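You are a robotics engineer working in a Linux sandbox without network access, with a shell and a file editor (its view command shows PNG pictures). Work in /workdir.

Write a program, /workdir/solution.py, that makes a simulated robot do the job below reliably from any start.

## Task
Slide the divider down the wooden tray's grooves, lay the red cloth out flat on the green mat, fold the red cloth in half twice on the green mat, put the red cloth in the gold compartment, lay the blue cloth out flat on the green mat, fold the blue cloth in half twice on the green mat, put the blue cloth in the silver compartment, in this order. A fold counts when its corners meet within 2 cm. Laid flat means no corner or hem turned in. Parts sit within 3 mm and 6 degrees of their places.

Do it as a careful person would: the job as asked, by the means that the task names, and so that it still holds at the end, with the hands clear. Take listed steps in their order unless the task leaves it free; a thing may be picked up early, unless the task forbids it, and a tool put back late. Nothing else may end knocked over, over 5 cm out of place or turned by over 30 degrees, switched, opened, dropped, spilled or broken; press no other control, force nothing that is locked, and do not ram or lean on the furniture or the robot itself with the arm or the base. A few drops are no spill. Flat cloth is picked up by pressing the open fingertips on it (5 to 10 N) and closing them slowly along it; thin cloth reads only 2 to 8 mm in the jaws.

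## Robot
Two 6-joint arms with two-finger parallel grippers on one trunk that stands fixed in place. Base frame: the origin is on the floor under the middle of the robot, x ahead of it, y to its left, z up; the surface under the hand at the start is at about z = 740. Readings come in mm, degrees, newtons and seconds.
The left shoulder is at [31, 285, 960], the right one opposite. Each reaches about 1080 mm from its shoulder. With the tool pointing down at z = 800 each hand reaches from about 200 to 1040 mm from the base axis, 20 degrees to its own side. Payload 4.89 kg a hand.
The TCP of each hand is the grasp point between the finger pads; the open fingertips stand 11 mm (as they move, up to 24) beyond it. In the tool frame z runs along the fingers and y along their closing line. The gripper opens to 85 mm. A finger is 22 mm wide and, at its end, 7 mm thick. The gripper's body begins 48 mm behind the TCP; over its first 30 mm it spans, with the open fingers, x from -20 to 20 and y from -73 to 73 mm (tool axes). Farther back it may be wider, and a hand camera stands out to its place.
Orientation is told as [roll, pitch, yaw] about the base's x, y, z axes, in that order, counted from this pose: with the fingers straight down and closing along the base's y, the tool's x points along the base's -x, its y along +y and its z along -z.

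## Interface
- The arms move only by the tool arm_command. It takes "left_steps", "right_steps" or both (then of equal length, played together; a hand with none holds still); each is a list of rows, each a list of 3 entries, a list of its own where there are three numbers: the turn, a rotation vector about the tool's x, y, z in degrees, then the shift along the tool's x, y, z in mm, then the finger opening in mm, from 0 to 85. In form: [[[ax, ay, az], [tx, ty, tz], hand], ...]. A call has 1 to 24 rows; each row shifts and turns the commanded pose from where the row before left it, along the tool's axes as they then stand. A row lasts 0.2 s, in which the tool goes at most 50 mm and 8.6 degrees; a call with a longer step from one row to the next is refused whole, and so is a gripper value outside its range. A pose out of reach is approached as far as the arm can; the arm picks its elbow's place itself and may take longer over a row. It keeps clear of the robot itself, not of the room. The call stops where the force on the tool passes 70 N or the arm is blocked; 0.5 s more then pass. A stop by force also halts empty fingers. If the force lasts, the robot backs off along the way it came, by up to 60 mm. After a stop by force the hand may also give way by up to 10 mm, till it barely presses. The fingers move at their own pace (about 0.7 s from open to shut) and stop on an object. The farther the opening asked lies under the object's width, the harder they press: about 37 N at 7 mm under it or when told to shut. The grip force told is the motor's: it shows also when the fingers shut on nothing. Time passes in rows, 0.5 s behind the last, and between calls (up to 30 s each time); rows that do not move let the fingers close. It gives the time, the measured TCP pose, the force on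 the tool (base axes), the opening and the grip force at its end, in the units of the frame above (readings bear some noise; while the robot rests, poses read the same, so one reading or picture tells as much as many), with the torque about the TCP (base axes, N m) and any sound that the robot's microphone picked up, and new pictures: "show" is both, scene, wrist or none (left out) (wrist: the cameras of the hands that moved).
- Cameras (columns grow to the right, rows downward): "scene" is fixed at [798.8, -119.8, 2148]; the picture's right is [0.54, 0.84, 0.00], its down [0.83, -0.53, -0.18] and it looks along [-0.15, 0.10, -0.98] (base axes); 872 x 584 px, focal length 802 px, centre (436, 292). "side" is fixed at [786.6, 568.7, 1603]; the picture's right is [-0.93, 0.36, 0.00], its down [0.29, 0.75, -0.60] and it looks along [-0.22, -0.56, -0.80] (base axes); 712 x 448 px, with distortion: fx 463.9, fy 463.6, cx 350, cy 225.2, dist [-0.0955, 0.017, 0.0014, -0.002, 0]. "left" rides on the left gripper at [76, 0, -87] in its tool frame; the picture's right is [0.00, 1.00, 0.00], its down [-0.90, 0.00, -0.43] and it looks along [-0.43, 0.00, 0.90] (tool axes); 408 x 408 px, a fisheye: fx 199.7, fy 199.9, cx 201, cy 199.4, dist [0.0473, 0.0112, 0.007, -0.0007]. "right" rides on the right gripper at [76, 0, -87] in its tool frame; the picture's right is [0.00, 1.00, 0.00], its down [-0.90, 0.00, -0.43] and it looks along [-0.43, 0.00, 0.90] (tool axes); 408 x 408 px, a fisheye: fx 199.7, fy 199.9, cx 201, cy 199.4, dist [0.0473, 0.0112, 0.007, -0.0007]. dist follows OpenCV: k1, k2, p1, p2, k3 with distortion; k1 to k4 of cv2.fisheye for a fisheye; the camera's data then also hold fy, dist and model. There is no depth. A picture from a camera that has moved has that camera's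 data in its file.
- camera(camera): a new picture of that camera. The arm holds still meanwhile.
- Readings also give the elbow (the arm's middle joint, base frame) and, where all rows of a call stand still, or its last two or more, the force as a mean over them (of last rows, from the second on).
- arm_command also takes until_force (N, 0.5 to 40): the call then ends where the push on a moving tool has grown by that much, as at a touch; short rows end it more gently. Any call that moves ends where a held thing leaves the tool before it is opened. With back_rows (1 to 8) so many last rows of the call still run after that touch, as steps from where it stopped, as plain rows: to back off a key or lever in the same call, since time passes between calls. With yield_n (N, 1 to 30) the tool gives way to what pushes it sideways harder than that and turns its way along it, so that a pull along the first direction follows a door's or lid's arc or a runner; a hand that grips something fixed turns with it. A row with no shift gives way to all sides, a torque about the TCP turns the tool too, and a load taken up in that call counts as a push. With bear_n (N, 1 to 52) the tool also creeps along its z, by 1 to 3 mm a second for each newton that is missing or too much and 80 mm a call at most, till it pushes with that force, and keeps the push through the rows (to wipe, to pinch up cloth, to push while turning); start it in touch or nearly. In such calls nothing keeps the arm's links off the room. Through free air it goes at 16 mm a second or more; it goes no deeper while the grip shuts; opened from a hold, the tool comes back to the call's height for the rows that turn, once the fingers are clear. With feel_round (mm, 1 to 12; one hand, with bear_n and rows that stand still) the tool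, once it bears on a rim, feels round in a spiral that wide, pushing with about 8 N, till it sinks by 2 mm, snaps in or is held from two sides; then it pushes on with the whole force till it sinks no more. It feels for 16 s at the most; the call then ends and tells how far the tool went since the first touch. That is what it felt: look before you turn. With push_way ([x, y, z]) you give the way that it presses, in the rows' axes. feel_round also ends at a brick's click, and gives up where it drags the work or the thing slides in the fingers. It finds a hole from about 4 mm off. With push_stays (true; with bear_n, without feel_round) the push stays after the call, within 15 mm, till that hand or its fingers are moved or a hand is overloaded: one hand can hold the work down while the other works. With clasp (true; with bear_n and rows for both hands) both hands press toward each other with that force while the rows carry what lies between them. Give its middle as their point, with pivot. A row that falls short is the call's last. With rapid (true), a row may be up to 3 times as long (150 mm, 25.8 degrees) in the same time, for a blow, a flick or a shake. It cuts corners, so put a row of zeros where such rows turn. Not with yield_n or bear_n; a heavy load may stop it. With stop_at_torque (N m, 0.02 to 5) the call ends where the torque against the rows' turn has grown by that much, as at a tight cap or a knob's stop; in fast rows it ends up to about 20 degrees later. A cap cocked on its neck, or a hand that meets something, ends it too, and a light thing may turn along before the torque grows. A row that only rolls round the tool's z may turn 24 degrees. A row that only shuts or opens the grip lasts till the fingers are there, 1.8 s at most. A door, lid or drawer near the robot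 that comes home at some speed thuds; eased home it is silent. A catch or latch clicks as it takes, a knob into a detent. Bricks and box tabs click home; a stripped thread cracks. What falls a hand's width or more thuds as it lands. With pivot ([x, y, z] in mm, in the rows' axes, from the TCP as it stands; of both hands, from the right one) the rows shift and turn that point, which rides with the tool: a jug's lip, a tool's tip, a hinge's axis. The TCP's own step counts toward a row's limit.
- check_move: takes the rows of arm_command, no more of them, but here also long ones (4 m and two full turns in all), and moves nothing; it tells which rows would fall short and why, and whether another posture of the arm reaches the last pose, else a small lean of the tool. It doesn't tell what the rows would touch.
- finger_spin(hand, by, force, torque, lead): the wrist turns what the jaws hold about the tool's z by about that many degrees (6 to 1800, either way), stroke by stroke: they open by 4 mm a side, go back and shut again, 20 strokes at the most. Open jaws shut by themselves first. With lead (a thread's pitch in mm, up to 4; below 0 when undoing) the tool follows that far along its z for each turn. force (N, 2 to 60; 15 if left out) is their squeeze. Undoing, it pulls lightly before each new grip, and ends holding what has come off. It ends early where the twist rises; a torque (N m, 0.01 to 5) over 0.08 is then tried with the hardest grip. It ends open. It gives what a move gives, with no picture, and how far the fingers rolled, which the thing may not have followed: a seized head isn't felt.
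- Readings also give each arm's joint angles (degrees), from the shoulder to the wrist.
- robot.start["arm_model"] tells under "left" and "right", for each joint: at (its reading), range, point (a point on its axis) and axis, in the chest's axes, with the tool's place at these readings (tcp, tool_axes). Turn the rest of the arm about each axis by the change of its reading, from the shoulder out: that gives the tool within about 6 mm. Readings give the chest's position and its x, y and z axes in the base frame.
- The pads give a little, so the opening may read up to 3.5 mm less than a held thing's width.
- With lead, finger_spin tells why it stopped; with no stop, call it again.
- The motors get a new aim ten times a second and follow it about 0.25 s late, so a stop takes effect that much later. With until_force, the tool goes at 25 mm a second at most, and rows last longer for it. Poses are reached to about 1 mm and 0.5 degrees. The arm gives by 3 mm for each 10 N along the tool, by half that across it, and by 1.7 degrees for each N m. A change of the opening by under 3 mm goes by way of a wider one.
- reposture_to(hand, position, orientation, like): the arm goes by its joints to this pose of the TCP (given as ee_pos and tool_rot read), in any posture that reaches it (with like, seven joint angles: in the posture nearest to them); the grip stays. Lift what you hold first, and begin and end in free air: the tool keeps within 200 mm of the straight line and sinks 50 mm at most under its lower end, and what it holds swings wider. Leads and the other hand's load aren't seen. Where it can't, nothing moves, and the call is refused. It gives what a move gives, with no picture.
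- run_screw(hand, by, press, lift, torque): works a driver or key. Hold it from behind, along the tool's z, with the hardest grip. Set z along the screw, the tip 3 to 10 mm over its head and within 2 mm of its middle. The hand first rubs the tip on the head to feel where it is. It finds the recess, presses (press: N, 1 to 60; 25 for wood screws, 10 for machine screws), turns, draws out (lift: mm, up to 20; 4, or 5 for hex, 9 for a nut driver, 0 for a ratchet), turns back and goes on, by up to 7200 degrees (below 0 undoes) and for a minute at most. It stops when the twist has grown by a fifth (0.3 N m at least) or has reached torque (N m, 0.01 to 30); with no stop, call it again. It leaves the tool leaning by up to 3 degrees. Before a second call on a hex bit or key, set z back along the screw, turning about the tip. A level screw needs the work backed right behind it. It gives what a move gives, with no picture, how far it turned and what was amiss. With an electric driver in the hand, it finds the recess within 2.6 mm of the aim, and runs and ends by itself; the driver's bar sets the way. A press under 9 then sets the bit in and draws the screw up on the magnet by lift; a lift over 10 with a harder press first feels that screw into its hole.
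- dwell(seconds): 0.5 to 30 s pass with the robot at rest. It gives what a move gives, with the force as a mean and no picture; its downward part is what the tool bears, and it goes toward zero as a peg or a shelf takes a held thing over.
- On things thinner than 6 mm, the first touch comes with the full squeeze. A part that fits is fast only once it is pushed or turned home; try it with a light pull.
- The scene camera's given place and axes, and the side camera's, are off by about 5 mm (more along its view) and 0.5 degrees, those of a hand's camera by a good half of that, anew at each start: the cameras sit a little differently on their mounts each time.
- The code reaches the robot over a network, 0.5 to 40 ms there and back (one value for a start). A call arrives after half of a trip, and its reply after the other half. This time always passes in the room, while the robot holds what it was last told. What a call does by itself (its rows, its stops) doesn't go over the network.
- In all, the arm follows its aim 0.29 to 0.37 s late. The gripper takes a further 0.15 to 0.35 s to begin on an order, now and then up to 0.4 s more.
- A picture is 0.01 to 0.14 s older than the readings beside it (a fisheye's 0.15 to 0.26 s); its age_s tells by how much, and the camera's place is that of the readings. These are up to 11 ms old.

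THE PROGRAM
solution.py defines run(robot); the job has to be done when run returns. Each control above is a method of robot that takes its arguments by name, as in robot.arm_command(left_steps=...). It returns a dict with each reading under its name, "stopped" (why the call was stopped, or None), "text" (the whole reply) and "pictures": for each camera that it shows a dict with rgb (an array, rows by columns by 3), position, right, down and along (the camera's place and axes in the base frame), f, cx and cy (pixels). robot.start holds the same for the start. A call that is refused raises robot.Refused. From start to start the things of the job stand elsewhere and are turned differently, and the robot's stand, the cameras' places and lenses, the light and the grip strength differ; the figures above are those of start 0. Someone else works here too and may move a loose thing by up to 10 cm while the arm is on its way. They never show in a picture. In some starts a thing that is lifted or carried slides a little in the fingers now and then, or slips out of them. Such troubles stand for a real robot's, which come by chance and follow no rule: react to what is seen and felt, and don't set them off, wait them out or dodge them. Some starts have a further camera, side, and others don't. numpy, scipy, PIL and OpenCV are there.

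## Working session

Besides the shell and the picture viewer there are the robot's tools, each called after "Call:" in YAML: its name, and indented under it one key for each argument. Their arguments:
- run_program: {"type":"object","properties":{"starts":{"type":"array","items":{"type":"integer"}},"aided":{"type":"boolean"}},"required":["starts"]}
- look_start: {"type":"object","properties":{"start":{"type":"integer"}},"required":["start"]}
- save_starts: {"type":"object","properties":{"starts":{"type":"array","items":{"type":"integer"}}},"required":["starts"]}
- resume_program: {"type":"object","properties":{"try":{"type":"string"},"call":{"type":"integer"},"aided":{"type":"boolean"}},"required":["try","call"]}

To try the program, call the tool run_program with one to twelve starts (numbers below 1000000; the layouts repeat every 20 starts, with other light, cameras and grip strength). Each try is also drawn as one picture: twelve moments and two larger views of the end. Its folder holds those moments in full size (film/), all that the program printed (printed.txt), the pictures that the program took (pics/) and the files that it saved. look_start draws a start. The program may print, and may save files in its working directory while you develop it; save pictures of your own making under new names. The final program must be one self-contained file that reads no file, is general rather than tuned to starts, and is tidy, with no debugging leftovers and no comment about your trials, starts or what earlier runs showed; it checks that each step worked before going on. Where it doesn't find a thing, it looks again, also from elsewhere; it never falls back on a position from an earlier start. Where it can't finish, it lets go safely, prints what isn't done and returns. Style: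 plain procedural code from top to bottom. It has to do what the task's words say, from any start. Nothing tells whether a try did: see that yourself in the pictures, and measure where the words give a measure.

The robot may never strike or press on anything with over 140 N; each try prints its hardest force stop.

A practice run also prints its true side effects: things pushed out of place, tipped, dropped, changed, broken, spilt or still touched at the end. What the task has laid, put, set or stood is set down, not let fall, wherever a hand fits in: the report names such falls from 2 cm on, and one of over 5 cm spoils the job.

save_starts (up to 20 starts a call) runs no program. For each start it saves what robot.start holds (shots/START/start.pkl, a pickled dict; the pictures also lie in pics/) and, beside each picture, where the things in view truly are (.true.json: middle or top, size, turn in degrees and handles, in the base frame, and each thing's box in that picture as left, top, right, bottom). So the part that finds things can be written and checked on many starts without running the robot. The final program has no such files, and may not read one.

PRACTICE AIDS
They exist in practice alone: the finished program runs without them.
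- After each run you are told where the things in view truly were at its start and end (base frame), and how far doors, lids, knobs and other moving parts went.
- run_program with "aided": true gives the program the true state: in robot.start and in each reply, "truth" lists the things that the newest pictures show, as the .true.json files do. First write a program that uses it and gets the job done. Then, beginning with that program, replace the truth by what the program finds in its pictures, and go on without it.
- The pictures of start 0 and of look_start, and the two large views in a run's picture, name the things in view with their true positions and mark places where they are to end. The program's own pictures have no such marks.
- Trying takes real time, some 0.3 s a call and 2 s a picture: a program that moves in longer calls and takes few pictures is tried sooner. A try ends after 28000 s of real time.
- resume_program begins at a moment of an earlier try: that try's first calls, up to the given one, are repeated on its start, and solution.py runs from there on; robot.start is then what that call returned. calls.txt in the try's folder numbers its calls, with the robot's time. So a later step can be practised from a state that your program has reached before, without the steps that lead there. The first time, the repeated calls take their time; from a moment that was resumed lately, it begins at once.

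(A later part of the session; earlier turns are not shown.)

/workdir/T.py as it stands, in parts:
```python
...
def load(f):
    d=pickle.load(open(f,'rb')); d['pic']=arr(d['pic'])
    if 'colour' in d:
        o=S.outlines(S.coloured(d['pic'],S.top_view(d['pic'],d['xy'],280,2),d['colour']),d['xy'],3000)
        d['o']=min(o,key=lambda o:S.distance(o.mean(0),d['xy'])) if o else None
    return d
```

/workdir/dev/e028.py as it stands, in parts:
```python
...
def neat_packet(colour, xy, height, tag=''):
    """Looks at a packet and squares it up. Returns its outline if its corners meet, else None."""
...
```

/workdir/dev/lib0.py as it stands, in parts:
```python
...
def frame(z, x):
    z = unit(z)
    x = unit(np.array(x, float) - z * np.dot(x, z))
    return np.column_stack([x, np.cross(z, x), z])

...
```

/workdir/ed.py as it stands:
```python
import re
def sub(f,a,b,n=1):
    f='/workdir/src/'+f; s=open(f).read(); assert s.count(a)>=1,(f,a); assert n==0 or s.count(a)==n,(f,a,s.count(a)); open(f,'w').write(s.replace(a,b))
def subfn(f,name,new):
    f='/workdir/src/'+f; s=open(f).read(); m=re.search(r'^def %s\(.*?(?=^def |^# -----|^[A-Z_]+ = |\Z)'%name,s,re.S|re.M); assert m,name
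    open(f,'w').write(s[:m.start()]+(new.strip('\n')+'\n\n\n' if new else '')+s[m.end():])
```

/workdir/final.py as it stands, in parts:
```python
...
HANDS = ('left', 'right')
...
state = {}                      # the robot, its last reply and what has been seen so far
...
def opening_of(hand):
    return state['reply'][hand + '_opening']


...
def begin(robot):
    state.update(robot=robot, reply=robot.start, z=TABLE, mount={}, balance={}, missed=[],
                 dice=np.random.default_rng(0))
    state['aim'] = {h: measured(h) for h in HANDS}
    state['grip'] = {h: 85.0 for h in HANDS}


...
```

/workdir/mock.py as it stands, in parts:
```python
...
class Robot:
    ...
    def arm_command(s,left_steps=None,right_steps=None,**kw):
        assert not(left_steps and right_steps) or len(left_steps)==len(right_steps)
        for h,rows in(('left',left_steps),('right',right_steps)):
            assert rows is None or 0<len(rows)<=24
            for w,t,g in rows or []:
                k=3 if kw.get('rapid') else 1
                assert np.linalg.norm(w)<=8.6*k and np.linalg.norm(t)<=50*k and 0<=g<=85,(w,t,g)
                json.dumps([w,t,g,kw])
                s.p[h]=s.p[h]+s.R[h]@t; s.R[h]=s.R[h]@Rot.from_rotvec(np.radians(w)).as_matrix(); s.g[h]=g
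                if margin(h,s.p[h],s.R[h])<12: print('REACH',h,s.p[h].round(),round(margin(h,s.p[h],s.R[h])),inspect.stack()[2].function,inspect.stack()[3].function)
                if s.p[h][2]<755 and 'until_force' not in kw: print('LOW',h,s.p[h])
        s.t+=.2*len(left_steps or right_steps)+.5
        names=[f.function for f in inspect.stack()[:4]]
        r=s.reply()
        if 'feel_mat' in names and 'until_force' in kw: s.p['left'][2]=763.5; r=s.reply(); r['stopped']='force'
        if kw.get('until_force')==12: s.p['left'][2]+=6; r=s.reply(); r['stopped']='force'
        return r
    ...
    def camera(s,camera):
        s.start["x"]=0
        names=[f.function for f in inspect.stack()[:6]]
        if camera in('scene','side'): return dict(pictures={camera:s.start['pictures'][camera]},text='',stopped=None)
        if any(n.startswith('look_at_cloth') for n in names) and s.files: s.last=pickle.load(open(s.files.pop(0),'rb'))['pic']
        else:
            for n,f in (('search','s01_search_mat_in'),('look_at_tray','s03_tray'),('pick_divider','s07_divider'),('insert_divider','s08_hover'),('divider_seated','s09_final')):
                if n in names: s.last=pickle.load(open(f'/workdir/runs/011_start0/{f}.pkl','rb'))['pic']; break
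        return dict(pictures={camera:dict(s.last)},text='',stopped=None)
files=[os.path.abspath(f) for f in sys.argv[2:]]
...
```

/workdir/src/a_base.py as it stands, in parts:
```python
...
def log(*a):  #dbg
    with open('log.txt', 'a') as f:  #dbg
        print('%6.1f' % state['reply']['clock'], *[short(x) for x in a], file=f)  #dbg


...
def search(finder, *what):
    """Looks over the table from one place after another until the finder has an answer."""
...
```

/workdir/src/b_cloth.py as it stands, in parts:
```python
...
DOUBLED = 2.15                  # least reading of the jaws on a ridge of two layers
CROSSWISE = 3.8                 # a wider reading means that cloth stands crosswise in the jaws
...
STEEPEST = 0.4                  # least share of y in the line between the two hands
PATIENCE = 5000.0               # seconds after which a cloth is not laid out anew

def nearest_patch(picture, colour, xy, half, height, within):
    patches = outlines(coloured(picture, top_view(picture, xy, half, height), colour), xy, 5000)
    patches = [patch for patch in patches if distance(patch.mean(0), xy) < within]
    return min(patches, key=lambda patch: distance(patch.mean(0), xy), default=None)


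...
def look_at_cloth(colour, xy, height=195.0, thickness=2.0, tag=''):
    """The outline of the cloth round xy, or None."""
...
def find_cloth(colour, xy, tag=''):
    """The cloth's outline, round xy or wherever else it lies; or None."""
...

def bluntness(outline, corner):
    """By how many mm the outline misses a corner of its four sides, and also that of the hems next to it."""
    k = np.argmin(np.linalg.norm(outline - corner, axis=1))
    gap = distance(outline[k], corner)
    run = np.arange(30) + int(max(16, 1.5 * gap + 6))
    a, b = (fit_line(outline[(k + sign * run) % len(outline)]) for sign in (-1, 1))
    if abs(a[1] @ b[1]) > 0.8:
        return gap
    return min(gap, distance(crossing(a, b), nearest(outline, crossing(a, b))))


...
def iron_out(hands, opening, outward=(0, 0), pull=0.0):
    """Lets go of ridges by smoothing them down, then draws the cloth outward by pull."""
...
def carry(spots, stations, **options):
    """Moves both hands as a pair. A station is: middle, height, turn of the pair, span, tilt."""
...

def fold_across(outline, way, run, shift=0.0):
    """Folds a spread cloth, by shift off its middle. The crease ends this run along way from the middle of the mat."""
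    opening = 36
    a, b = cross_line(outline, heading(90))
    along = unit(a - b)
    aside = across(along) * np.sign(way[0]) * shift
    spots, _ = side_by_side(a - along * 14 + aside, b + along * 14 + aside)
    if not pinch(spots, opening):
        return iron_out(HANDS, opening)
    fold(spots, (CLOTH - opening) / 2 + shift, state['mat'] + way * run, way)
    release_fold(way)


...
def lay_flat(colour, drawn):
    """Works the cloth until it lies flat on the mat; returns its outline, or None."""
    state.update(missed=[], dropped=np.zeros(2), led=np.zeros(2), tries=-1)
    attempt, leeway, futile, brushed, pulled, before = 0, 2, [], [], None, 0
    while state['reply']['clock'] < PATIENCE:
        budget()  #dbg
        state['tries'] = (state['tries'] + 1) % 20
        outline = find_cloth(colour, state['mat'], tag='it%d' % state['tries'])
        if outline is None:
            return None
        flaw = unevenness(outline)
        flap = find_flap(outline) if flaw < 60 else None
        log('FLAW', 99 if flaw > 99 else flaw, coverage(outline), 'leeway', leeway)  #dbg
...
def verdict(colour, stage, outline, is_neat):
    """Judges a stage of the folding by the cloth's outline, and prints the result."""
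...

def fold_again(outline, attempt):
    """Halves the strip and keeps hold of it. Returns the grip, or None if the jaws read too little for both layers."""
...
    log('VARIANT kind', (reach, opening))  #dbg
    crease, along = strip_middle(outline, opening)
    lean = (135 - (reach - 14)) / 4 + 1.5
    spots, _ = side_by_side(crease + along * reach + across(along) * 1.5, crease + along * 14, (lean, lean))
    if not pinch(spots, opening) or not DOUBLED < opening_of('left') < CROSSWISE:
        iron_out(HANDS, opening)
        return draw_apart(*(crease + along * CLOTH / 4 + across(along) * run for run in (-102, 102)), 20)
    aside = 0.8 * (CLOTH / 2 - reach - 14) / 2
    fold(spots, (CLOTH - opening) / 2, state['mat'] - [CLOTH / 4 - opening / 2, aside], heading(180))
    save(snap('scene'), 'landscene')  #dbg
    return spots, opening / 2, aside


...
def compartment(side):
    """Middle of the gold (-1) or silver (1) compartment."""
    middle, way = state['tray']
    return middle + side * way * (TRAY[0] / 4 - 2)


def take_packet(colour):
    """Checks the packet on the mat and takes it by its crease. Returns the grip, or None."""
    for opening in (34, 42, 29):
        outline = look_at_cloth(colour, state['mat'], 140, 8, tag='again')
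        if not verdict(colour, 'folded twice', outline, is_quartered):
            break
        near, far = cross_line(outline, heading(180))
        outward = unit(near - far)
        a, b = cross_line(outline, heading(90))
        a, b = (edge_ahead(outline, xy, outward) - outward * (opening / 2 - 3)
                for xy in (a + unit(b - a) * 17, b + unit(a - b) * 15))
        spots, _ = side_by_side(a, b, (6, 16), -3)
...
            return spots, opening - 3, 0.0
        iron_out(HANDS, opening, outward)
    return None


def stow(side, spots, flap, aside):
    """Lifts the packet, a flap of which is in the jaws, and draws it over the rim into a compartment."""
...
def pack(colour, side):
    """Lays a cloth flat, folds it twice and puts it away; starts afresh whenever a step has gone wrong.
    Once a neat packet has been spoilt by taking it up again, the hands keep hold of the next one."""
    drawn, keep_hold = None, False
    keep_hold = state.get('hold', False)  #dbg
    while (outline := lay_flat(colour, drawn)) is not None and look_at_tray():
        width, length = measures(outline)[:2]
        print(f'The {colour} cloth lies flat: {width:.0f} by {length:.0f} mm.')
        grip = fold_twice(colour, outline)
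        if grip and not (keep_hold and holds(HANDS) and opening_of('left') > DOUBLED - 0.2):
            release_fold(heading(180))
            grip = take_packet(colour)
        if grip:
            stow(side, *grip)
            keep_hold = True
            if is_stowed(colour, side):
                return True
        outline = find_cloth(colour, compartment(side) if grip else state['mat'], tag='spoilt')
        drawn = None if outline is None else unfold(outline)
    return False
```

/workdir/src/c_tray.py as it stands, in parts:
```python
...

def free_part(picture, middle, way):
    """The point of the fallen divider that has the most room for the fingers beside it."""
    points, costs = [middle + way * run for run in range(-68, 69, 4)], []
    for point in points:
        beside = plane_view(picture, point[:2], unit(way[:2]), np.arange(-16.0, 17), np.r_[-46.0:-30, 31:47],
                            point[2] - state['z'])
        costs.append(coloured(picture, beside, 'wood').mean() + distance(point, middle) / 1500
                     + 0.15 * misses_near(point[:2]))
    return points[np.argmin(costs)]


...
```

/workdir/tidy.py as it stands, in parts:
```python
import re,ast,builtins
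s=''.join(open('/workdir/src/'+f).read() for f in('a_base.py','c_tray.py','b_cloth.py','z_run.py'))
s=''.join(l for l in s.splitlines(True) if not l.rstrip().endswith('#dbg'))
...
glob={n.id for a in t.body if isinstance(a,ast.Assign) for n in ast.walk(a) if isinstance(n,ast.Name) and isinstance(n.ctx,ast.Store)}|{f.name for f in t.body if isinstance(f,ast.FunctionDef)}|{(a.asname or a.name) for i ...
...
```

```bash
cd /workdir; cat > /tmp/e.py <<'EOF'
import re
def ren(f,name,new):
    f='/workdir/src/'+f; s=open(f).read(); m=re.search(r'^def %s\(.*?(?=^def |^# -----|\Z)'%name,s,re.S|re.M)
    body=m.group(0).replace('ends this run along way','ends at reach along way')
    assert not re.search(r'\b%s\b'%new, m.group(0)),(name,new)
    open(f,'w').write(s[:m.start()]+re.sub(r'\brun\b',new,body)+s[m.end():])
ren('a_base.py','outlines','arc'); ren('c_tray.py','free_part','offset')
for n,new in (('bluntness','steps'),('fold_across','reach'),('brush','reach'),('fold_again','offset'),('stow','reach')): ren('b_cloth.py',n,new)
EOF
python3 /tmp/e.py; python3 tidy.py
cat > /tmp/rate.py <<'EOF'
import re,glob
for d in sorted(glob.glob('/workdir/runs/030_start*')):
    bins={}
    for l in open(d+'/log.txt'):
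        m=re.match(r'\s*([\d.]+) move \d+ real (\d+)',l)
        if m: k=int(float(m.group(1))//160); bins[k]=bins.get(k,0)+int(m.group(2)); t=float(m.group(1))
    print(d[-7:],[round(v/160,1) for k,v in sorted(bins.items()) if k<4],sum(bins.values()),t)
EOF
python3 /tmp/rate.py; ls -l --time-style=full-iso runs/030_start24/solution.py runs/030_start*/film.png src/b_cloth_030.py runs/029_start*/film.png| awk '{print $7,$9}' | sort | head -40
```

```text
LONG 1509 123
unused globals {'run'}
UNDEFINED succeeds {'trouble'}
1594 lines
start24 [2.2, 2.5, 3.0, 2.4] 1742 693.6
start25 [1.2, 3.4, 3.3, 2.7] 1750 657.9
start26 [2.1, 2.7, 4.1, 2.8] 2018 683.3
start27 [1.8, 3.1, 3.0, 2.7] 1806 693.7
start28 [0.7, 2.4, 2.6, 4.0] 1570 649.1
start29 [2.2, 2.8, 3.5, 2.4] 1777 654.6
start30 [2.6, 2.6, 2.9, 2.4] 1817 679.1
start31 [0.8, 3.1, 2.8, 2.5] 1657 695.2
start32 [2.1, 2.8, 2.7, 2.9] 1776 665.1
start33 [2.1, 2.5, 3.3, 2.5] 1683 646.5
start34 [2.1, 2.7, 2.4, 3.1] 1666 651.7
start35 [0.8, 2.8, 2.3, 2.9] 1427 654.7
00:00:00.000000000 runs/029_start12/film.png
00:00:00.000000000 runs/029_start13/film.png
00:00:00.000000000 runs/029_start14/film.png
00:00:00.000000000 runs/029_start15/film.png
00:00:00.000000000 runs/029_start16/film.png
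00:00:00.000000000 runs/029_start17/film.png
00:00:00.000000000 runs/029_start18/film.png
00:00:00.000000000 runs/029_start19/film.png
00:00:00.000000000 runs/029_start20/film.png
00:00:00.000000000 runs/029_start21/film.png
00:00:00.000000000 runs/029_start22/film.png
00:00:00.000000000 runs/029_start23/film.png
00:00:00.000000000 runs/030_start24/film.png
00:00:00.000000000 runs/030_start25/film.png
00:00:00.000000000 runs/030_start26/film.png
00:00:00.000000000 runs/030_start27/film.png
00:00:00.000000000 runs/030_start28/film.png
00:00:00.000000000 runs/030_start29/film.png
00:00:00.000000000 runs/030_start30/film.png
00:00:00.000000000 runs/030_start31/film.png
00:00:00.000000000 runs/030_start32/film.png
00:00:00.000000000 runs/030_start33/film.png
00:00:00.000000000 runs/030_start34/film.png
00:00:00.000000000 runs/030_start35/film.png
14:18:15.602675835 src/b_cloth_030.py
14:20:27.050014020 runs/030_start24/solution.py
```

```bash
cd /workdir; grep -E "LOOK" runs/030_start24/log.txt | cut -c1-110; echo; for d in runs/02[5-9]_start*; do if grep -q "LOOK [0-9]* again" $d/log.txt && grep -q "LOOK [0-9]* stowed" $d/log.txt; then echo $d $(grep -E "LOOK" $d/log.txt | awk '{printf "%s:%s ", $3,$4}'); fi; done | tail -12
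```

```text
  68.7 LOOK 1 it0 top 794.0
  75.2 LOOK 2 pile area 15675.7 box [154.1, 135.3] mid [718.1, -292.9] top 794.0
 104.3 LOOK 3 it1 area 29650.8 box [234.6, 212.9] mid [703.3, -11.5] top 774.0
 139.9 LOOK 4 it2 area 29520.6 box [240.7, 219.4] mid [595.3, 30.5] top 766.0
 156.7 LOOK 5 it3 area 30394.3 box [241.0, 221.3] mid [611.8, 13.2] top 766.0
 192.7 LOOK 6 it4 area 57624.8 box [258.2, 252.4] mid [608.2, -18.7] top 767.0
 207.4 LOOK 7 it5 area 63153.1 box [260.4, 257.3] mid [647.8, -20.5] top 757.0
 234.2 LOOK 8 over area 40741.1 box [261.6, 167.3] mid [604.1, 14.6] top 760.0
 261.2 LOOK 9 it6 area 61003.5 box [260.3, 250.0] mid [565.1, 16.3] top 765.0
 275.1 LOOK 10 it7 area 64173.7 box [261.9, 255.0] mid [635.2, 16.0] top 753.0
 294.3 LOOK 11 it8 area 63620.9 box [265.7, 254.2] mid [627.6, 24.7] top 757.0
 320.9 LOOK 12 once area 33131.9 box [263.0, 130.9] mid [647.8, 39.3] top 762.0
 361.8 LOOK 13 stowed area 15349.5 box [128.2, 127.0] mid [699.1, 336.5] top 770.0
 365.1 LOOK 14 it0 top 800.0
 371.6 LOOK 15 pile area 12680.4 box [138.0, 137.6] mid [543.1, -292.0] top 800.0
 406.3 LOOK 16 it1 area 37499.4 box [240.4, 213.3] mid [625.9, 37.0] top 784.0
 422.0 LOOK 17 it2 area 37725.4 box [230.4, 223.3] mid [615.0, 14.2] top 778.0
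 454.3 LOOK 18 it3 area 55305.5 box [255.5, 237.1] mid [607.8, -6.2] top 765.0
 468.6 LOOK 19 it4 area 58476.6 box [254.7, 252.3] mid [650.3, -5.0] top 766.0
 488.6 LOOK 20 it5 area 58477.9 box [255.9, 251.6] mid [650.2, -6.0] top 764.0
 516.9 LOOK 21 it6 area 59680.4 box [261.3, 241.8] mid [654.6, 6.8] top 756.0
 531.7 LOOK 22 it7 area 62460.5 box [257.3, 251.0] mid [587.9, 5.5] top 749.0
 560.2 LOOK 23 once area 30702.9 box [261.0, 126.1] mid [645.8, 39.1] top 762.0
 561.7 LOOK 24 spoilt area 30904.0 box [262.0, 126.4] mid [646.0, 39.2] top 762.0
 590.6 LOOK 25 it0 area 60593.5 box [258.9, 244.7] mid [663.3, 11.6] top 753.0
 605.5 LOOK 26 it1 area 63037.7 box [259.1, 253.3] mid [596.0, 14.0] top 752.0
 633.2 LOOK 27 once area 31197.8 box [261.2, 124.6] mid [643.6, 39.3] top 754.0
 661.1 LOOK 28 after area 31555.1 box [262.4, 125.1] mid [643.0, 35.9] top 753.0

runs/027_start32 1:it0 2:pile 3:it1 4:it2 5:it3 6:it4 7:it5 8:it6 9:it7 10:it8 11:it9 12:it10 13:it11 14:it12 15:once 16:after 17:again 18:stowed 19:it0 20:pile 21:it1 22:it2 23:it3 24:it4 25:it5 26:it6 27:it7 28:it8 29:it9 30:it10 31:it11 32:it12 33:it13 34:it14 35:once 36:after 37:again 38:it0 39:it1 40:it2 41:it3 42:once 43:after 44:again 45:stowed
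runs/027_start33 1:it0 2:pile 3:it1 4:it2 5:it3 6:it4 7:once 8:after 9:again 10:stowed 11:it0 12:pile 13:it1 14:it2 15:pile 16:it3 17:it4 18:it5 19:it6 20:once 21:after 22:again 23:stowed
runs/027_start34 1:it0 2:pile 3:it1 4:it2 5:it3 6:it4 7:it5 8:it6 9:it7 10:it8 11:it9 12:it10 13:it11 14:it12 15:it13 16:once 17:after 18:again 19:stowed 20:it0 21:pile 22:it1 23:it2 24:it3 25:it4 26:it5 27:it6 28:it7 29:it8 30:once 31:after 32:again 33:it0 34:it1 35:it2 36:it3 37:it4 38:once 39:after 40:again 41:it0 42:it1 43:it2 44:it3
runs/028_start2 1:it0 2:pile 3:it1 4:it2 5:it3 6:it4 7:once 8:after 9:again 10:again 11:stowed 12:nudged 13:it0 14:pile 15:it1 16:it2 17:it3 18:it4 19:it5 20:it6 21:it7 22:it8
runs/028_start7 1:it0 2:pile 3:it1 4:it2 5:it3 6:it4 7:it5 8:it6 9:it7 10:once 11:after 12:after 13:again 14:stowed 15:it0 16:pile 17:it1 18:it2 19:it3 20:it4 21:it5 22:it6 23:it7 24:it8 25:it9 26:it10 27:once 28:stowed
runs/029_start12 1:it0 2:pile 3:it1 4:it2 5:it3 6:it4 7:it5 8:it6 9:once 10:after 11:after 12:after 13:again 14:stowed 15:spoilt 16:it0 17:it1 18:it2 19:it3 20:it4 21:it5 22:it6 23:it7 24:it8 25:it9 26:it10 27:it11
runs/029_start15 1:it0 2:pile 3:it1 4:it2 5:it3 6:it4 7:once 8:again 9:again 10:stowed 11:it0 12:pile 13:it1 14:it2 15:it3 16:it4 17:it5 18:it6 19:it7 20:it8 21:it9 22:it10 23:it11 24:it12 25:it13 26:it14 27:it15
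runs/029_start16 1:it0 2:pile 3:it1 4:it2 5:it3 6:it4 7:it5 8:once 9:again 10:stowed 11:spoilt 12:it0 13:it1 14:it2 15:it3 16:it4 17:it5 18:it6 19:it7 20:it8 21:it9 22:it10 23:it11 24:it12 25:once 26:after 27:after 28:stowed 29:spoilt
runs/029_start19 1:it0 2:pile 3:it1 4:it2 5:it3 6:it4 7:it5 8:it6 9:once 10:after 11:again 12:again 13:stowed 14:it0 15:pile 16:it1 17:it2 18:it3 19:it4 20:it5 21:it6 22:it7 23:it8 24:once 25:again 26:spoilt 27:it0 28:it1
runs/029_start21 1:it0 2:pile 3:it1 4:it2 5:it3 6:it4 7:it5 8:once 9:after 10:again 11:again 12:stowed 13:spoilt 14:it0 15:it1 16:it2 17:it3 18:it4 19:it5 20:it6 21:it7 22:it8 23:it9 24:it10
runs/029_start22 1:it0 2:pile 3:it1 4:it2 5:it3 6:it4 7:it5 8:it6 9:it7 10:it8 11:once 12:after 13:after 14:after 15:again 16:spoilt 17:it0 18:it1 19:it2 20:it3 21:it4 22:it5 23:once 24:after 25:after 26:again 27:stowed 28:spoilt
runs/029_start23 1:it0 2:pile 3:it1 4:it2 5:it3 6:it4 7:it5 8:it6 9:it7 10:once 11:again 12:stowed 13:spoilt 14:it0 15:it1 16:it2 17:it3 18:it4 19:it5 20:once 21:after 22:stowed 23:it0 24:pile 25:it1 26:pile 27:it2 28:it3
```

```bash
cd /workdir; cat > /tmp/o.py <<'EOF'
import re,glob,numpy as np,collections
one=collections.defaultdict(list); two=collections.defaultdict(list)
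for d in sorted(glob.glob('/workdir/runs/02[6-9]_start*')+glob.glob('/workdir/runs/030_start*')):
    k=int(d.split('start')[1]); last=''; kind=False
    for l in open(d+'/log.txt'):
        if ' LOOK ' in l: last=l.split()[3]; kind=False
        if 'VARIANT kind' in l: kind=True
        m=re.search(r'PINCH \[([\d.]+), ([\d.]+)\] \[(\d+)',l)
        if m:
            v=float(m.group(1))
            if last.startswith('it') and .9<v<2.6: one[k].append(v)
            if last in('once','after'): two[k].append(v)
for k in sorted(one): print(k,len(one[k]),'%.2f %.2f'%(np.median(one[k]),np.std(one[k])),sorted(two[k]))
EOF
python3 /tmp/o.py; sed -n 1509p final.py
```

```text
0 5 2.10 0.21 [1.3, 1.7, 2.0, 3.0]
1 5 1.50 0.41 []
2 5 1.90 0.20 [2.4, 9.9]
3 4 1.60 0.19 []
4 6 2.00 0.22 []
5 7 1.80 0.25 [2.0, 2.4]
6 5 1.70 0.27 []
7 7 1.80 0.18 [1.6, 1.9, 2.0, 2.6]
8 6 2.00 0.24 [2.6]
9 7 1.70 0.26 [2.0]
10 5 1.80 0.15 [1.7, 2.0, 2.3]
11 6 1.90 0.22 [1.8, 1.9, 2.3]
12 12 2.00 0.20 [1.5, 1.6, 1.7, 2.3, 8.4]
13 9 1.80 0.22 [1.7, 1.7, 1.8, 1.8, 1.9, 1.9, 2.5]
14 14 1.85 0.30 []
15 9 1.90 0.23 [2.2, 2.5]
16 11 1.70 0.26 [1.8, 2.0, 2.1, 2.1, 2.1, 2.3]
17 9 2.00 0.13 [1.7, 1.8, 1.9, 2.0, 2.1, 2.4]
18 10 1.95 0.25 [1.5, 2.2, 2.6]
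19 11 1.50 0.15 [1.8, 1.8, 2.1, 2.2]
20 9 1.90 0.16 [1.7, 2.0, 2.0, 2.1, 2.5]
21 12 1.55 0.31 [1.8, 2.3, 3.2]
22 11 2.10 0.27 [1.5, 1.5, 1.8, 1.9, 2.0, 2.0, 2.2, 2.8, 4.7]
23 10 2.00 0.21 [1.2, 1.3, 2.2, 2.5]
24 14 1.75 0.28 [1.8, 1.8, 2.4, 7.6, 7.8, 9.0]
25 16 1.95 0.29 [1.6, 2.0, 2.0, 2.5]
26 16 1.90 0.31 [1.3, 1.6, 2.2, 2.4, 2.5, 2.6, 7.8, 8.5, 8.5]
27 12 2.00 0.36 [1.4, 1.8, 2.0, 2.4, 2.4, 2.5, 2.5]
28 13 1.90 0.20 [2.5, 2.8, 3.0]
29 14 2.00 0.14 [1.7, 1.7, 2.4, 2.4, 2.4]
30 17 1.80 0.21 [1.5, 2.4, 2.5, 3.0]
31 15 1.80 0.30 [1.7, 1.7, 2.4, 2.6, 2.8]
32 13 1.80 0.27 [1.5, 1.7, 1.9, 2.0, 2.1, 2.1, 2.1, 2.1, 2.3, 2.4]
33 13 2.00 0.27 [2.4, 2.5, 2.7]
34 13 2.00 0.35 [1.8, 1.9, 1.9, 1.9, 1.9, 2.0, 2.1, 2.1, 2.4, 2.7]
35 10 1.70 0.25 [1.6, 1.7, 1.7, 1.7]
    carry(spots, [(goal + way * reach, height, turn, span, tilt) for reach, height, tilt in stations[1:]], step=16, rest=2)
```

```bash
cd /workdir; cat > /tmp/e.py <<'EOF'
from ed import sub, subfn
B='b_cloth.py'
sub(B,"""    carry(spots, [(goal + way * reach, height, turn, span, tilt) for reach, height, tilt in stations[1:]], step=16, rest=2)""",
"""    carry(spots, [(goal + way * reach, height, turn, span, tilt) for reach, height, tilt in stations[1:]],
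          step=16, rest=2)""")
sub(B,"not DOUBLED < opening_of('left') < CROSSWISE","not DOUBLED - attempt / 45 < opening_of('left') < CROSSWISE")
sub(B,"PATIENCE = 5000.0               # seconds after which a cloth is not laid out anew","PATIENCE = 5 * 3600.0           # seconds of real time after which a cloth is not laid out anew")
sub(B,"while state['reply']['clock'] < PATIENCE:","while time.time() < state['began'] + PATIENCE:")
sub('a_base.py',"import re\n","import re\nimport time\n")
sub('a_base.py',"dice=np.random.default_rng(0))","dice=np.random.default_rng(0), began=time.time())")
sub(B,'''def take_packet(colour):
    """Checks the packet on the mat and takes it by its crease. Returns the grip, or None."""
    for opening in (34, 42, 29):
        outline = look_at_cloth(colour, state['mat'], 140, 8, tag='again')
        if not verdict(colour, 'folded twice', outline, is_quartered):
            break
''','''def neat_packet(colour):
    """The outline of the packet on the mat, or None if it is badly folded."""
    outline = look_at_cloth(colour, state['mat'], 140, 8, tag='again')
    return outline if verdict(colour, 'folded twice', outline, is_quartered) else None


def take_packet(colour, outline):
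    """Takes the packet on the mat by its crease. Returns the grip, or None."""
    for opening in (34, 42, 29):
        if outline is None:
            break
''')
sub(B,"""        iron_out(HANDS, opening, outward)
    return None""","""        iron_out(HANDS, opening, outward)
        outline = neat_packet(colour)
    return None""")
sub(B,"""            grip = take_packet(colour)
        if grip:
            stow(side, *grip)
            keep_hold = True
""","""            packet = neat_packet(colour)
            keep_hold = keep_hold or packet is not None
            grip = take_packet(colour, packet)
        if grip:
            stow(side, *grip)
""")
sub(B,"""        outline = find_cloth(colour, compartment(side) if grip else state['mat'], tag='spoilt')""","""        print(f'Beginning again with the {colour} cloth.')
        outline = find_cloth(colour, compartment(side) if grip else state['mat'], tag='spoilt')""")
s=open('/workdir/mock.py').read()
a=s.index("            for n,f in (('search'"); b=s.index("        return dict(pictures={camera:dict(s.last)}")
s=s[:a]+"""            fr=next((f for f in inspect.stack()[:6] if f.function=='search'),None)
            if fr: names=[fr.frame.f_locals['finder'].__name__]
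            for n,f in (('mat_in','s01_search_mat_in'),('tray_in','s02_search_tray_in'),('divider_in','s04_search_divider_in'),('cloth_in','s09_search_cloth_in'),('look_at_tray','s03_tray'),('pick_divider','s06_divider'),('insert_divider','s07_hover'),('press_home','s08_seated')):
                if n in names: s.last=pickle.load(open(f'/workdir/runs/030_start27/{f}.pkl','rb'))['pic']; break
"""+s[b:]
s=s.replace("if kw.get('until_force')==12: s.p['left'][2]+=6","if kw.get('until_force')==12: s.p['left'][2]+=8")
open('/workdir/mock2.py','w').write(s)
EOF
PYTHONPATH=/workdir python3 /tmp/e.py; python3 tidy.py; cp final.py solution.py
python3 - <<'EOF'
import pickle
for d,n in (('027_start33',6),('027_start33',10),('027_start33',23),('029_start23',9),('029_start23',12),('029_start23',22)):
    v=pickle.load(open(f'/workdir/runs/{d}/v{n:02d}.pkl','rb')); print(d,n,v['colour'],v['xy'],v['tag'])
EOF
D=runs/027_start33; echo ---- A; timeout 200 python3 mock2.py 1 $D/v01.pkl $D/v02.pkl $D/v03.pkl $D/v04.pkl $D/v05.pkl $D/v06.pkl $D/v07.pkl $D/v09.pkl $D/v10.pkl $D/v19.pkl $D/v20.pkl $D/v22.pkl $D/v23.pkl 2>&1 | uniq | head -40
```

```text
unused globals {'run'}
UNDEFINED succeeds {'trouble'}
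1604 lines
027_start33 6 red [613.5         13.05738831] it4
027_start33 10 red [528.31801907 333.04325008] stowed
027_start33 23 blue [698.22371903 333.03160682] stowed
029_start23 9 red [612.96795654  16.65129089] it7
029_start23 12 red [528.98106537 330.80970407] stowed
029_start23 22 red [529.09942486 330.68761525] stowed
---- A
```

```bash
cd /workdir; python3 - <<'EOF'
s=open('mock2.py').read()
s=s.replace("        if any(n.startswith('look_at_cloth') for n in names) and s.files:","        if 'look_at_cloth' in names: print('  look',names[2],s.files[0][-7:] if s.files else os._exit(0))\n        if any(n.startswith('look_at_cloth') for n in names) and s.files:")
open('mock2.py','w').write(s)
EOF
D=runs/027_start33; timeout 15 python3 -u mock2.py 1 $D/v01.pkl $D/v02.pkl $D/v03.pkl $D/v04.pkl $D/v05.pkl $D/v06.pkl $D/v07.pkl $D/v09.pkl $D/v10.pkl $D/v19.pkl $D/v20.pkl $D/v22.pkl $D/v23.pkl > /tmp/a.txt 2>&1; head -50 /tmp/a.txt
```

```text
The divider is down in its grooves.
  look view_from v01.pkl
  look view_from v02.pkl
  look view_from v03.pkl
  look view_from v04.pkl
  look view_from v05.pkl
  look view_from v06.pkl
The red cloth lies flat: 250 by 252 mm.
  look view_from v07.pkl
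The red cloth is neatly folded once: 125 by 256 mm.
  look view_from v09.pkl
The red cloth is badly folded twice: 129 by 130 mm.
Beginning again with the red cloth.
  look view_from v10.pkl
  look view_from v19.pkl
  look view_from v20.pkl
  look view_from v22.pkl
  look view_from v23.pkl
```

```bash
cd /workdir; D=runs/029_start23; E=runs/027_start33; timeout 15 python3 -u mock2.py 1 $D/v09.pkl $D/v10.pkl $D/v11.pkl $D/v12.pkl $D/v13.pkl $D/v19.pkl $D/v20.pkl $D/v22.pkl $E/v19.pkl $E/v20.pkl $E/v22.pkl $E/v23.pkl > /tmp/a.txt 2>&1; head -50 /tmp/a.txt; sed -n '/^# -* folding and putting away/,$p' solution.py; cat runs/030_start27/pics/002_left.json | tr -d ' \n'; echo; ls runs/030_start27/pics | tail -4; ls runs/030_start27/film; cat runs/030_start27/printed.txt | head
```

```text
The divider is down in its grooves.
  look view_from v09.pkl
The red cloth lies flat: 248 by 250 mm.
  look view_from v10.pkl
The red cloth is neatly folded once: 122 by 253 mm.
  look view_from v11.pkl
The red cloth is neatly folded twice: 124 by 130 mm.
  look view_from v12.pkl
The red cloth is neatly put away: 126 by 127 mm.
  look view_from v13.pkl
  look view_from v19.pkl
  look view_from v20.pkl
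  look view_from v22.pkl
  look view_from v19.pkl
  look view_from v20.pkl
Not done: folding the blue cloth and putting it in the silver compartment
# ---------------------------------------------------------------- folding and putting away

def verdict(colour, stage, outline, is_neat):
    """Judges a stage of the folding by the cloth's outline, and prints the result."""
    if outline is None:
        print(f'The {colour} cloth is not where it should be once {stage}.')
        return False
    neat = is_neat(outline)
    width, length = measures(outline)[:2]
    print(f'The {colour} cloth is {"neatly" if neat else "badly"} {stage}: {width:.0f} by {length:.0f} mm.')
    return neat


def strip_middle(outline, opening):
    """Where two fingers astride the strip's middle meet its crease, and the way from there to its open edge."""
    a, b = cross_line(outline, heading(45))
    along = unit(a - b)
    fingers = [(a + b) / 2 + across(along) * side * opening / 2 for side in (-1, 1)]
    return np.mean([edge_ahead(outline, xy, -along) for xy in fingers], 0), along


def fold_again(outline, attempt):
    """Halves the strip and keeps hold of it. Returns the grip, or None if the jaws read too little for both layers."""
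    reach, opening = 78 - attempt, (38, 41)[attempt % 2]
    crease, along = strip_middle(outline, opening)
    lean = (135 - (reach - 14)) / 4 + 1.5
    spots, _ = side_by_side(crease + along * reach + across(along) * 1.5, crease + along * 14, (lean, lean))
    if not pinch(spots, opening) or not DOUBLED - attempt / 45 < opening_of('left') < CROSSWISE:
        iron_out(HANDS, opening)
        return draw_apart(*(crease + along * CLOTH / 4 + across(along) * offset for offset in (-102, 102)), 20)
    aside = 0.8 * (CLOTH / 2 - reach - 14) / 2
    fold(spots, (CLOTH - opening) / 2, state['mat'] - [CLOTH / 4 - opening / 2, aside], heading(180))
    return spots, opening / 2, aside


def fold_twice(colour, outline):
    """Returns the grip on the packet, which lies on the mat; or None where a fold has gone wrong."""
    fold_across(outline, -heading(45), 10)
    for attempt in range(7):
        outline = look_at_cloth(colour, state['mat'], 195, 3)
        if not verdict(colour, 'folded once', outline, is_halved):
            break
        grip = fold_again(outline, attempt)
        if grip:
            return grip
    return None


def compartment(side):
    """Middle of the gold (-1) or silver (1) compartment."""
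    middle, way = state['tray']
    return middle + side * way * (TRAY[0] / 4 - 2)


def neat_packet(colour):
    """The outline of the packet on the mat, or None if it is badly folded."""
    outline = look_at_cloth(colour, state['mat'], 140, 8)
    return outline if verdict(colour, 'folded twice', outline, is_quartered) else None


def take_packet(colour, outline):
    """Takes the packet on the mat by its crease. Returns the grip, or None."""
    for opening in (34, 42, 29):
        if outline is None:
            break
        near, far = cross_line(outline, heading(180))
        outward = unit(near - far)
        a, b = cross_line(outline, heading(90))
        a, b = (edge_ahead(outline, xy, outward) - outward * (opening / 2 - 3)
                for xy in (a + unit(b - a) * 17, b + unit(a - b) * 15))
        spots, _ = side_by_side(a, b, (6, 16), -3)
        if pinch(spots, opening, force=8, pinned=-outward) and DOUBLED + 0.1 < opening_of('left') < CROSSWISE:
            return spots, opening - 3, 0.0
        iron_out(HANDS, opening, outward)
        outline = neat_packet(colour)
    return None


def stow(side, spots, flap, aside):
    """Lifts the packet, a flap of which is in the jaws, and draws it over the rim into a compartment."""
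    middle, span = (tip_of('left') + tip_of('right')) / 2, hands_apart() - 0.5
    turn, hang = angle_of(tip_of('left') - tip_of('right')) - 90, CLOTH / 2 - flap
    inward, top = heading(turn), hang + DIVIDER_TOP + 20
    tilt = -np.degrees(np.arcsin(axes_of('left')[:2, 2] @ inward))
    carry(spots, [(middle + inward * 15, 40, turn, span, 0.7 * tilt),
                  (middle + inward * 55, hang + 20, turn, span, 0.3 * tilt),
                  (middle + inward * 55, top, turn, span, 0.3 * tilt)], step=30, rest=1)
    goal, turn = state['mat'], 0
    if holds(HANDS):
        turn = wrap(angle_of(state['tray'][1]), 90)
        goal = compartment(side) - heading(turn + 90) * aside
    way = -heading(turn)
    stations = [(-100, hang + DIVIDER_TOP + 4, -28), (-70, hang + RIM - 22, -24), (-5, 55 + (31 - flap) / 2, -14),
                (60 - 0.75 * flap, FLOOR + 14, -7)]
    carry(spots, [(goal - way * 30, top, turn, span, -24)], step=30, rest=2)
    carry(spots, [(goal + way * stations[0][0], stations[0][1], turn, span, stations[0][2])], step=16, rest=2)
    state['aim'] = {h: measured(h) for h in HANDS}
    carry(spots, [(goal + way * reach, height, turn, span, tilt) for reach, height, tilt in stations[1:]],
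          step=16, rest=2)
    wide = min(flap, 31) - 6
    move({h: [shifted(h, way * stage / 2, opening=stage) for stage in np.linspace(7, wide, 3)]
          + [(None, None, None)] * 3
          + [shifted(h, way * (wide / 2 + reach), height) for reach, height in ((2, 10), (10, 32), (10, 100))]
          for h in HANDS})


def is_stowed(colour, side):
    outline = look_at_cloth(colour, compartment(side), 140, FLOOR + 8)
    inside = outline is not None and distance(bounding_box(outline)[0], compartment(side)) < 25
    return verdict(colour, 'put away', outline if inside else None, is_quartered)


def unfold(outline):
    """Takes a badly folded cloth by the free edge or the free corner of its top layer and spreads it."""
    corners = four_corners(outline)[0]
    if coverage(outline) > 0.8:
        return None
    if coverage(outline) > 0.44:
        k = np.argmax(side_middles(corners) @ heading(45))
        a, b = corners[k], corners[(k + 1) % 4]
        inward = across(unit(b - a))
        a, b = (xy + inward * np.clip(2 * distance(xy, behind) - 244, 4, 30)
                for xy, behind in ((a, corners[k - 1]), (b, corners[k - 2])))
        return lay_by_hem(outline, *left_first(a, b), inward)
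    diagonal = [outermost(outline, 45) - heading(45) * inset for inset in range(42, 90, 3)]
    return shake_out(outline, max(diagonal, key=lambda xy: min(room_at(xy), 48)), -heading(45))


def pack(colour, side):
    """Lays a cloth flat, folds it twice and puts it away; starts afresh whenever a step has gone wrong.
    Once a neat packet has been spoilt by taking it up again, the hands keep hold of the next one."""
    drawn, keep_hold = None, False
    while (outline := lay_flat(colour, drawn)) is not None and look_at_tray():
        width, length = measures(outline)[:2]
        print(f'The {colour} cloth lies flat: {width:.0f} by {length:.0f} mm.')
        grip = fold_twice(colour, outline)
        if grip and not (keep_hold and holds(HANDS) and opening_of('left') > DOUBLED - 0.2):
            release_fold(heading(180))
            packet = neat_packet(colour)
            keep_hold = keep_hold or packet is not None
            grip = take_packet(colour, packet)
        if grip:
            stow(side, *grip)
            if is_stowed(colour, side):
                return True
        print(f'Beginning again with the {colour} cloth.')
        outline = find_cloth(colour, compartment(side) if grip else state['mat'])
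        drawn = None if outline is None else unfold(outline)
    return False


# ---------------------------------------------------------------- the job

def get_ready():
    """Finds the mat and the tray, and checks the hand cameras."""
    state['mat'] = search(mat_in)
    if state['mat'] is None:
        return False
    for hand in ('right', 'left'):
        calibrate(hand)
    feel_mat()
    return locate_tray()


def succeeds(step, *what):
    """Runs a step; lets go and begins it anew where a move is refused or an outline can't be made sense of."""
    for _ in range(3):
        try:
            return step(*what)
        except (state['robot'].Refused, ValueError, IndexError) as trouble:
            print('A step was broken off:', trouble)
            let_go()
    return False


def run(robot):
    begin(robot)
    steps = [('finding the mat and the tray', get_ready),
             ('sliding the divider down its grooves', fit_divider),
             ('folding the red cloth and putting it in the gold compartment', pack, 'red', -1),
             ('folding the blue cloth and putting it in the silver compartment', pack, 'blue', 1)]
    while steps and succeeds(*steps[0][1:]):
        steps.pop(0)
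    let_go()
    for name, *_ in steps:
        print('Not done:', name)
{"position":[618.0,1.2,1174.1],"right":[-0.0008,1.0,0.0006],"down":[0.9022,0.0004,0.4313],"along":[0.4313,0.0009,-0.9022],"f":199.7,"cx":201.0,"cy":199.4,"fy":199.9,"dist":[0.0473,0.0112,0.007,-0.0007],"model":"fisheye","age_s":0.169}
374_right.json
374_right.png
382_scene.json
382_scene.png
00_0s.png
01_28s.png
02_64s.png
03_90s.png
04_113s.png
05_167s.png
06_215s.png
07_312s.png
08_382s.png
09_472s.png
10_654s.png
11_694s.png
```

Call:
run_program:
  starts: [100,101,102,103,104,105,106,107,108,109,110,111]

```text
start 100: the program ran to its end; ended at 1294 s after 582 calls; force stops 0; side effects: none; picture: runs/033_start100/film.png
truly, at the start (base frame, mm): dark divider middle [853.0, 51.0, 767.0], turned -119.0 degrees; red cloth middle [553.0, -291.0, 758.0]; green mat top [614.0, 15.0, 741.0], turned -90.0 degrees; gold compartment top [527.0, 330.0, 745.0], turned -90.0 degrees; blue cloth middle [729.0, -291.0, 757.0]; silver compartment top [701.0, 330.0, 745.0], turned -90.0 degrees; scrap tray middle [649.0, -510.0, 751.0], turned -90.0 degrees; wooden cloth tray middle [614.0, 330.0, 760.0], turned -90.0 degrees; clogged cartridge middle [534.0, -560.0, 763.0], turned -90.0 degrees; knurled filter nut middle [639.0, -660.0, 847.0], turned -90.0 degrees; filter cover middle [639.0, -660.0, 802.0], turned -90.0 degrees; slotted block middle [853.0, 51.0, 747.0], turned -119.0 degrees
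truly, at the end (base frame, mm): dark divider middle [615.0, 331.0, 768.0], turned -90.0 degrees; red cloth middle [532.0, 329.0, 749.0]; green mat top [614.0, 15.0, 741.0], turned -90.0 degrees; gold compartment top [528.0, 332.0, 745.0], turned -90.0 degrees; blue cloth middle [705.0, 331.0, 754.0]; silver compartment top [702.0, 332.0, 745.0], turned -90.0 degrees; purple case middle [589.0, 495.0, 753.0], turned -97.0 degrees; clogged cartridge middle [534.0, -560.0, 763.0], turned -90.0 degrees; wooden cloth tray middle [615.0, 332.0, 760.0], turned -90.0 degrees; scrap tray middle [649.0, -510.0, 751.0], turned -90.0 degrees; white case middle [679.0, 490.0, 753.0], turned -85.0 degrees; mailer right front ear middle [506.0, 580.0, 741.0], turned to 0.0 degrees (shut 90.0, open 0.0); knurled filter nut middle [639.0, -660.0, 847.0], turned -90.0 degrees; mailer right side middle [582.0, 580.0, 741.0], turned to 0.0 degrees (shut 90.0, open 0.0); filter cover middle [639.0, -660.0, 802.0], turned -90.0 degrees; mailer right back ear middle [657.0, 580.0, 741.0], turned to 0.0 degrees (shut 90.0, open 0.0)
truly, parts that move: mailer right front ear turns from 90 (shut) to 0 (open) degrees: 0 at the start, 0 to 0 on the way, 0 at the end; mailer right side turns from 90 (shut) to 0 (open) degrees: 0 at the start, 0 to 0 on the way, 0 at the end; mailer right back ear turns from 90 (shut) to 0 (open) degrees: 0 at the start, 0 to 0 on the way, 0 at the end; mailer right lid wing turns from 90 (shut) to 0 (open) degrees: 0 at the start, 0 to 0 on the way, 0 at the end; mailer front wall turns from 90 (shut) to 0 (open) degrees: -0 at the start, -0 to -0 on the way, -0 at the end; mailer wall top turns from 90 (shut) to 0 (open) degrees: -0 at the start, -0 to -0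 on the way, -0 at the end; mailer inner wall turns from 90 (shut) to 0 (open) degrees: -0 at the start, -0 to -0 on the way, -0 at the end; mailer back wall turns from 90 (shut) to 0 (open) degrees: -0 at the start, -0 to -0 on the way, -0 at the end
The divider is down in its grooves.
The red cloth lies flat: 251 by 252 mm.
The red cloth is neatly folded once: 125 by 255 mm.
The red cloth is neatly folded twice: 126 by 128 mm.
The red cloth is neatly folded twice: 122 by 125 mm.
The red cloth is neatly folded twice: 117 by 124 mm.
The red cloth is neatly put away: 126 by 127 mm.
The blue cloth lies flat: 251 by 252 mm.
The blue cloth is neatly folded once: 128 by 255 mm.
The blue cloth is badly folded twice: 130 by 131 mm.
Beginning again with the blue cloth.
The blue cloth lies flat: 252 by 255 mm.
The blue cloth is neatly folded once: 128 by 259 mm.
The blue cloth is neatly folded once: 127 by 258 mm.
The blue cloth is neatly folded once: 127 by 258 mm.
The blue cloth is neatly folded once: 126 by 258 mm.
The blue cloth is neatly folded once: 126 by 258 mm.
The blue cloth is neatly folded once: 126 by 257 mm.
The blue cloth is neatly folded twice: 127 by 131 mm.
The blue cloth is neatly folded twice: 125 by 127 mm.
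The blue cloth is neatly put away: 118 by 129 mm.

start 101: the program ran to its end; ended at 4295 s after 2091 calls; force stops 5, the hardest at 91 N; side effects: none; picture: runs/033_start101/film.png
truly, at the start (base frame, mm): dark divider middle [840.0, 78.0, 767.0], turned -72.0 degrees; red cloth middle [553.0, -291.0, 758.0]; green mat top [614.0, 15.0, 741.0], turned -90.0 degrees; gold compartment top [527.0, 330.0, 745.0], turned -90.0 degrees; blue cloth middle [728.0, -291.0, 757.0]; silver compartment top [701.0, 330.0, 745.0], turned -90.0 degrees; wooden cloth tray middle [614.0, 330.0, 760.0], turned -90.0 degrees; slotted block middle [840.0, 78.0, 747.0], turned -72.0 degrees; purple case middle [589.0, 495.0, 753.0], turned -97.0 degrees; white case middle [679.0, 490.0, 753.0], turned -85.0 degrees; scrap tray middle [649.0, -510.0, 751.0], turned -90.0 degrees; clogged cartridge middle [534.0, -560.0, 763.0], turned -90.0 degrees; mailer right side middle [582.0, 580.0, 741.0], turned to 0.0 degrees (shut 90.0, open 0.0)
truly, at the end (base frame, mm): dark divider middle [614.0, 332.0, 768.0], turned -90.0 degrees; red cloth middle [535.0, 56.0, 760.0]; green mat top [614.0, 15.0, 741.0], turned -90.0 degrees; gold compartment top [527.0, 332.0, 745.0], turned -90.0 degrees; blue cloth middle [717.0, -288.0, 755.0]; silver compartment top [701.0, 332.0, 745.0], turned -90.0 degrees; purple case middle [589.0, 495.0, 753.0], turned -97.0 degrees; clogged cartridge middle [534.0, -560.0, 763.0], turned -90.0 degrees; wooden cloth tray middle [614.0, 332.0, 760.0], turned -90.0 degrees; scrap tray middle [649.0, -510.0, 751.0], turned -90.0 degrees; white case middle [679.0, 490.0, 753.0], turned -85.0 degrees; mailer right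 front ear middle [506.0, 580.0, 741.0], turned to 0.0 degrees (shut 90.0, open 0.0); knurled filter nut middle [639.0, -660.0, 847.0], turned -90.0 degrees; mailer right side middle [582.0, 580.0, 741.0], turned to 0.0 degrees (shut 90.0, open 0.0); filter cover middle [639.0, -660.0, 802.0], turned -90.0 degrees; mailer right back ear middle [657.0, 580.0, 741.0], turned to 0.0 degrees (shut 90.0, open 0.0)
truly, parts that move: mailer right side turns from 90 (shut) to 0 (open) degrees: 0 at the start, 0 to 0 on the way, 0 at the end; mailer right front ear turns from 90 (shut) to 0 (open) degrees: 0 at the start, 0 to 0 on the way, 0 at the end; mailer right back ear turns from 90 (shut) to 0 (open) degrees: 0 at the start, 0 to 0 on the way, 0 at the end; mailer right lid wing turns from 90 (shut) to 0 (open) degrees: 0 at the start, 0 to 0 on the way, 0 at the end; mailer front wall turns from 90 (shut) to 0 (open) degrees: -0 at the start, -0 to -0 on the way, -0 at the end; mailer wall top turns from 90 (shut) to 0 (open) degrees: -0 at the start, -0 to -0 on the way, -0 at the end; mailer inner wall turns from 90 (shut) to 0 (open) degrees: -0 at the start, -0 to -0 on the way, -0 at the end
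The divider is down in its grooves.
The red cloth lies flat: 248 by 254 mm.
The red cloth is neatly folded once: 124 by 256 mm.
The red cloth is neatly folded once: 122 by 258 mm.
The red cloth is neatly folded once: 122 by 256 mm.
The red cloth is neatly folded once: 122 by 258 mm.
The red cloth is badly folded twice: 122 by 133 mm.
Beginning again with the red cloth.
Not done: folding the red cloth and putting it in the gold compartment
Not done: folding the blue cloth and putting it in the silver compartment

start 102: the program ran to its end; ended at 1393 s after 696 calls; force stops 0; side effects: none; picture: runs/033_start102/film.png
truly, at the start (base frame, mm): dark divider middle [830.0, 71.0, 767.0], turned -85.0 degrees; red cloth middle [553.0, -291.0, 758.0]; green mat top [614.0, 15.0, 741.0], turned -90.0 degrees; gold compartment top [527.0, 330.0, 745.0], turned -90.0 degrees; blue cloth middle [728.0, -291.0, 757.0]; silver compartment top [701.0, 330.0, 745.0], turned -90.0 degrees; wooden cloth tray middle [614.0, 330.0, 760.0], turned -90.0 degrees; scrap tray middle [649.0, -510.0, 751.0], turned -90.0 degrees; knurled filter nut middle [639.0, -660.0, 847.0], turned -90.0 degrees; clogged cartridge middle [534.0, -560.0, 763.0], turned -90.0 degrees; filter cover middle [639.0, -660.0, 802.0], turned -90.0 degrees; slotted block middle [830.0, 71.0, 747.0], turned -85.0 degrees; purple case middle [589.0, 495.0, 753.0], turned -97.0 degrees
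truly, at the end (base frame, mm): dark divider middle [613.0, 331.0, 768.0], turned -90.0 degrees; red cloth middle [528.0, 338.0, 752.0]; green mat top [614.0, 15.0, 741.0], turned -90.0 degrees; gold compartment top [527.0, 331.0, 745.0], turned -90.0 degrees; blue cloth middle [702.0, 337.0, 749.0]; silver compartment top [701.0, 331.0, 745.0], turned -90.0 degrees; purple case middle [589.0, 495.0, 753.0], turned -97.0 degrees; clogged cartridge middle [534.0, -560.0, 763.0], turned -90.0 degrees; wooden cloth tray middle [614.0, 331.0, 760.0], turned -90.0 degrees; scrap tray middle [649.0, -510.0, 751.0], turned -90.0 degrees; white case middle [679.0, 490.0, 753.0], turned -85.0 degrees; knurled filter nut middle [639.0, -660.0, 847.0], turned -90.0 degrees; mailer right front ear middle [506.0, 580.0, 741.0], turned to 0.0 degrees (shut 90.0, open 0.0); mailer right side middle [582.0, 580.0, 741.0], turned to 0.0 degrees (shut 90.0, open 0.0); filter cover middle [639.0, -660.0, 802.0], turned -90.0 degrees; mailer right back ear middle [657.0, 580.0, 741.0], turned to 0.0 degrees (shut 90.0, open 0.0)
truly, parts that move: mailer right front ear turns from 90 (shut) to 0 (open) degrees: 0 at the start, 0 to 0 on the way, 0 at the end; mailer right side turns from 90 (shut) to 0 (open) degrees: 0 at the start, 0 to 0 on the way, 0 at the end; mailer right back ear turns from 90 (shut) to 0 (open) degrees: 0 at the start, 0 to 0 on the way, 0 at the end; mailer right lid wing turns from 90 (shut) to 0 (open) degrees: 0 at the start, 0 to 0 on the way, 0 at the end; mailer front wall turns from 90 (shut) to 0 (open) degrees: -0 at the start, -0 to -0 on the way, -0 at the end; mailer wall top turns from 90 (shut) to 0 (open) degrees: -0 at the start, -0 to -0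 on the way, -0 at the end; mailer inner wall turns from 90 (shut) to 0 (open) degrees: -0 at the start, -0 to -0 on the way, -0 at the end; mailer back wall turns from 90 (shut) to 0 (open) degrees: -0 at the start, -0 to -0 on the way, -0 at the end
The divider is down in its grooves.
The red cloth lies flat: 248 by 252 mm.
The red cloth is neatly folded once: 125 by 258 mm.
The red cloth is neatly folded twice: 125 by 129 mm.
The red cloth is badly put away: 127 by 129 mm.
Beginning again with the red cloth.
The red cloth lies flat: 250 by 253 mm.
The red cloth is neatly folded once: 125 by 256 mm.
The red cloth is neatly put away: 127 by 129 mm.
The blue cloth lies flat: 250 by 256 mm.
The blue cloth is neatly folded once: 125 by 259 mm.
The blue cloth is neatly folded twice: 126 by 130 mm.
The blue cloth is badly put away: 123 by 125 mm.
Beginning again with the blue cloth.
The blue cloth lies flat: 255 by 258 mm.
The blue cloth is neatly folded once: 128 by 260 mm.
The blue cloth is neatly put away: 124 by 127 mm.

start 103: the program ran to its end; ended at 1327 s after 629 calls; force stops 0; side effects: none; picture: runs/033_start103/film.png
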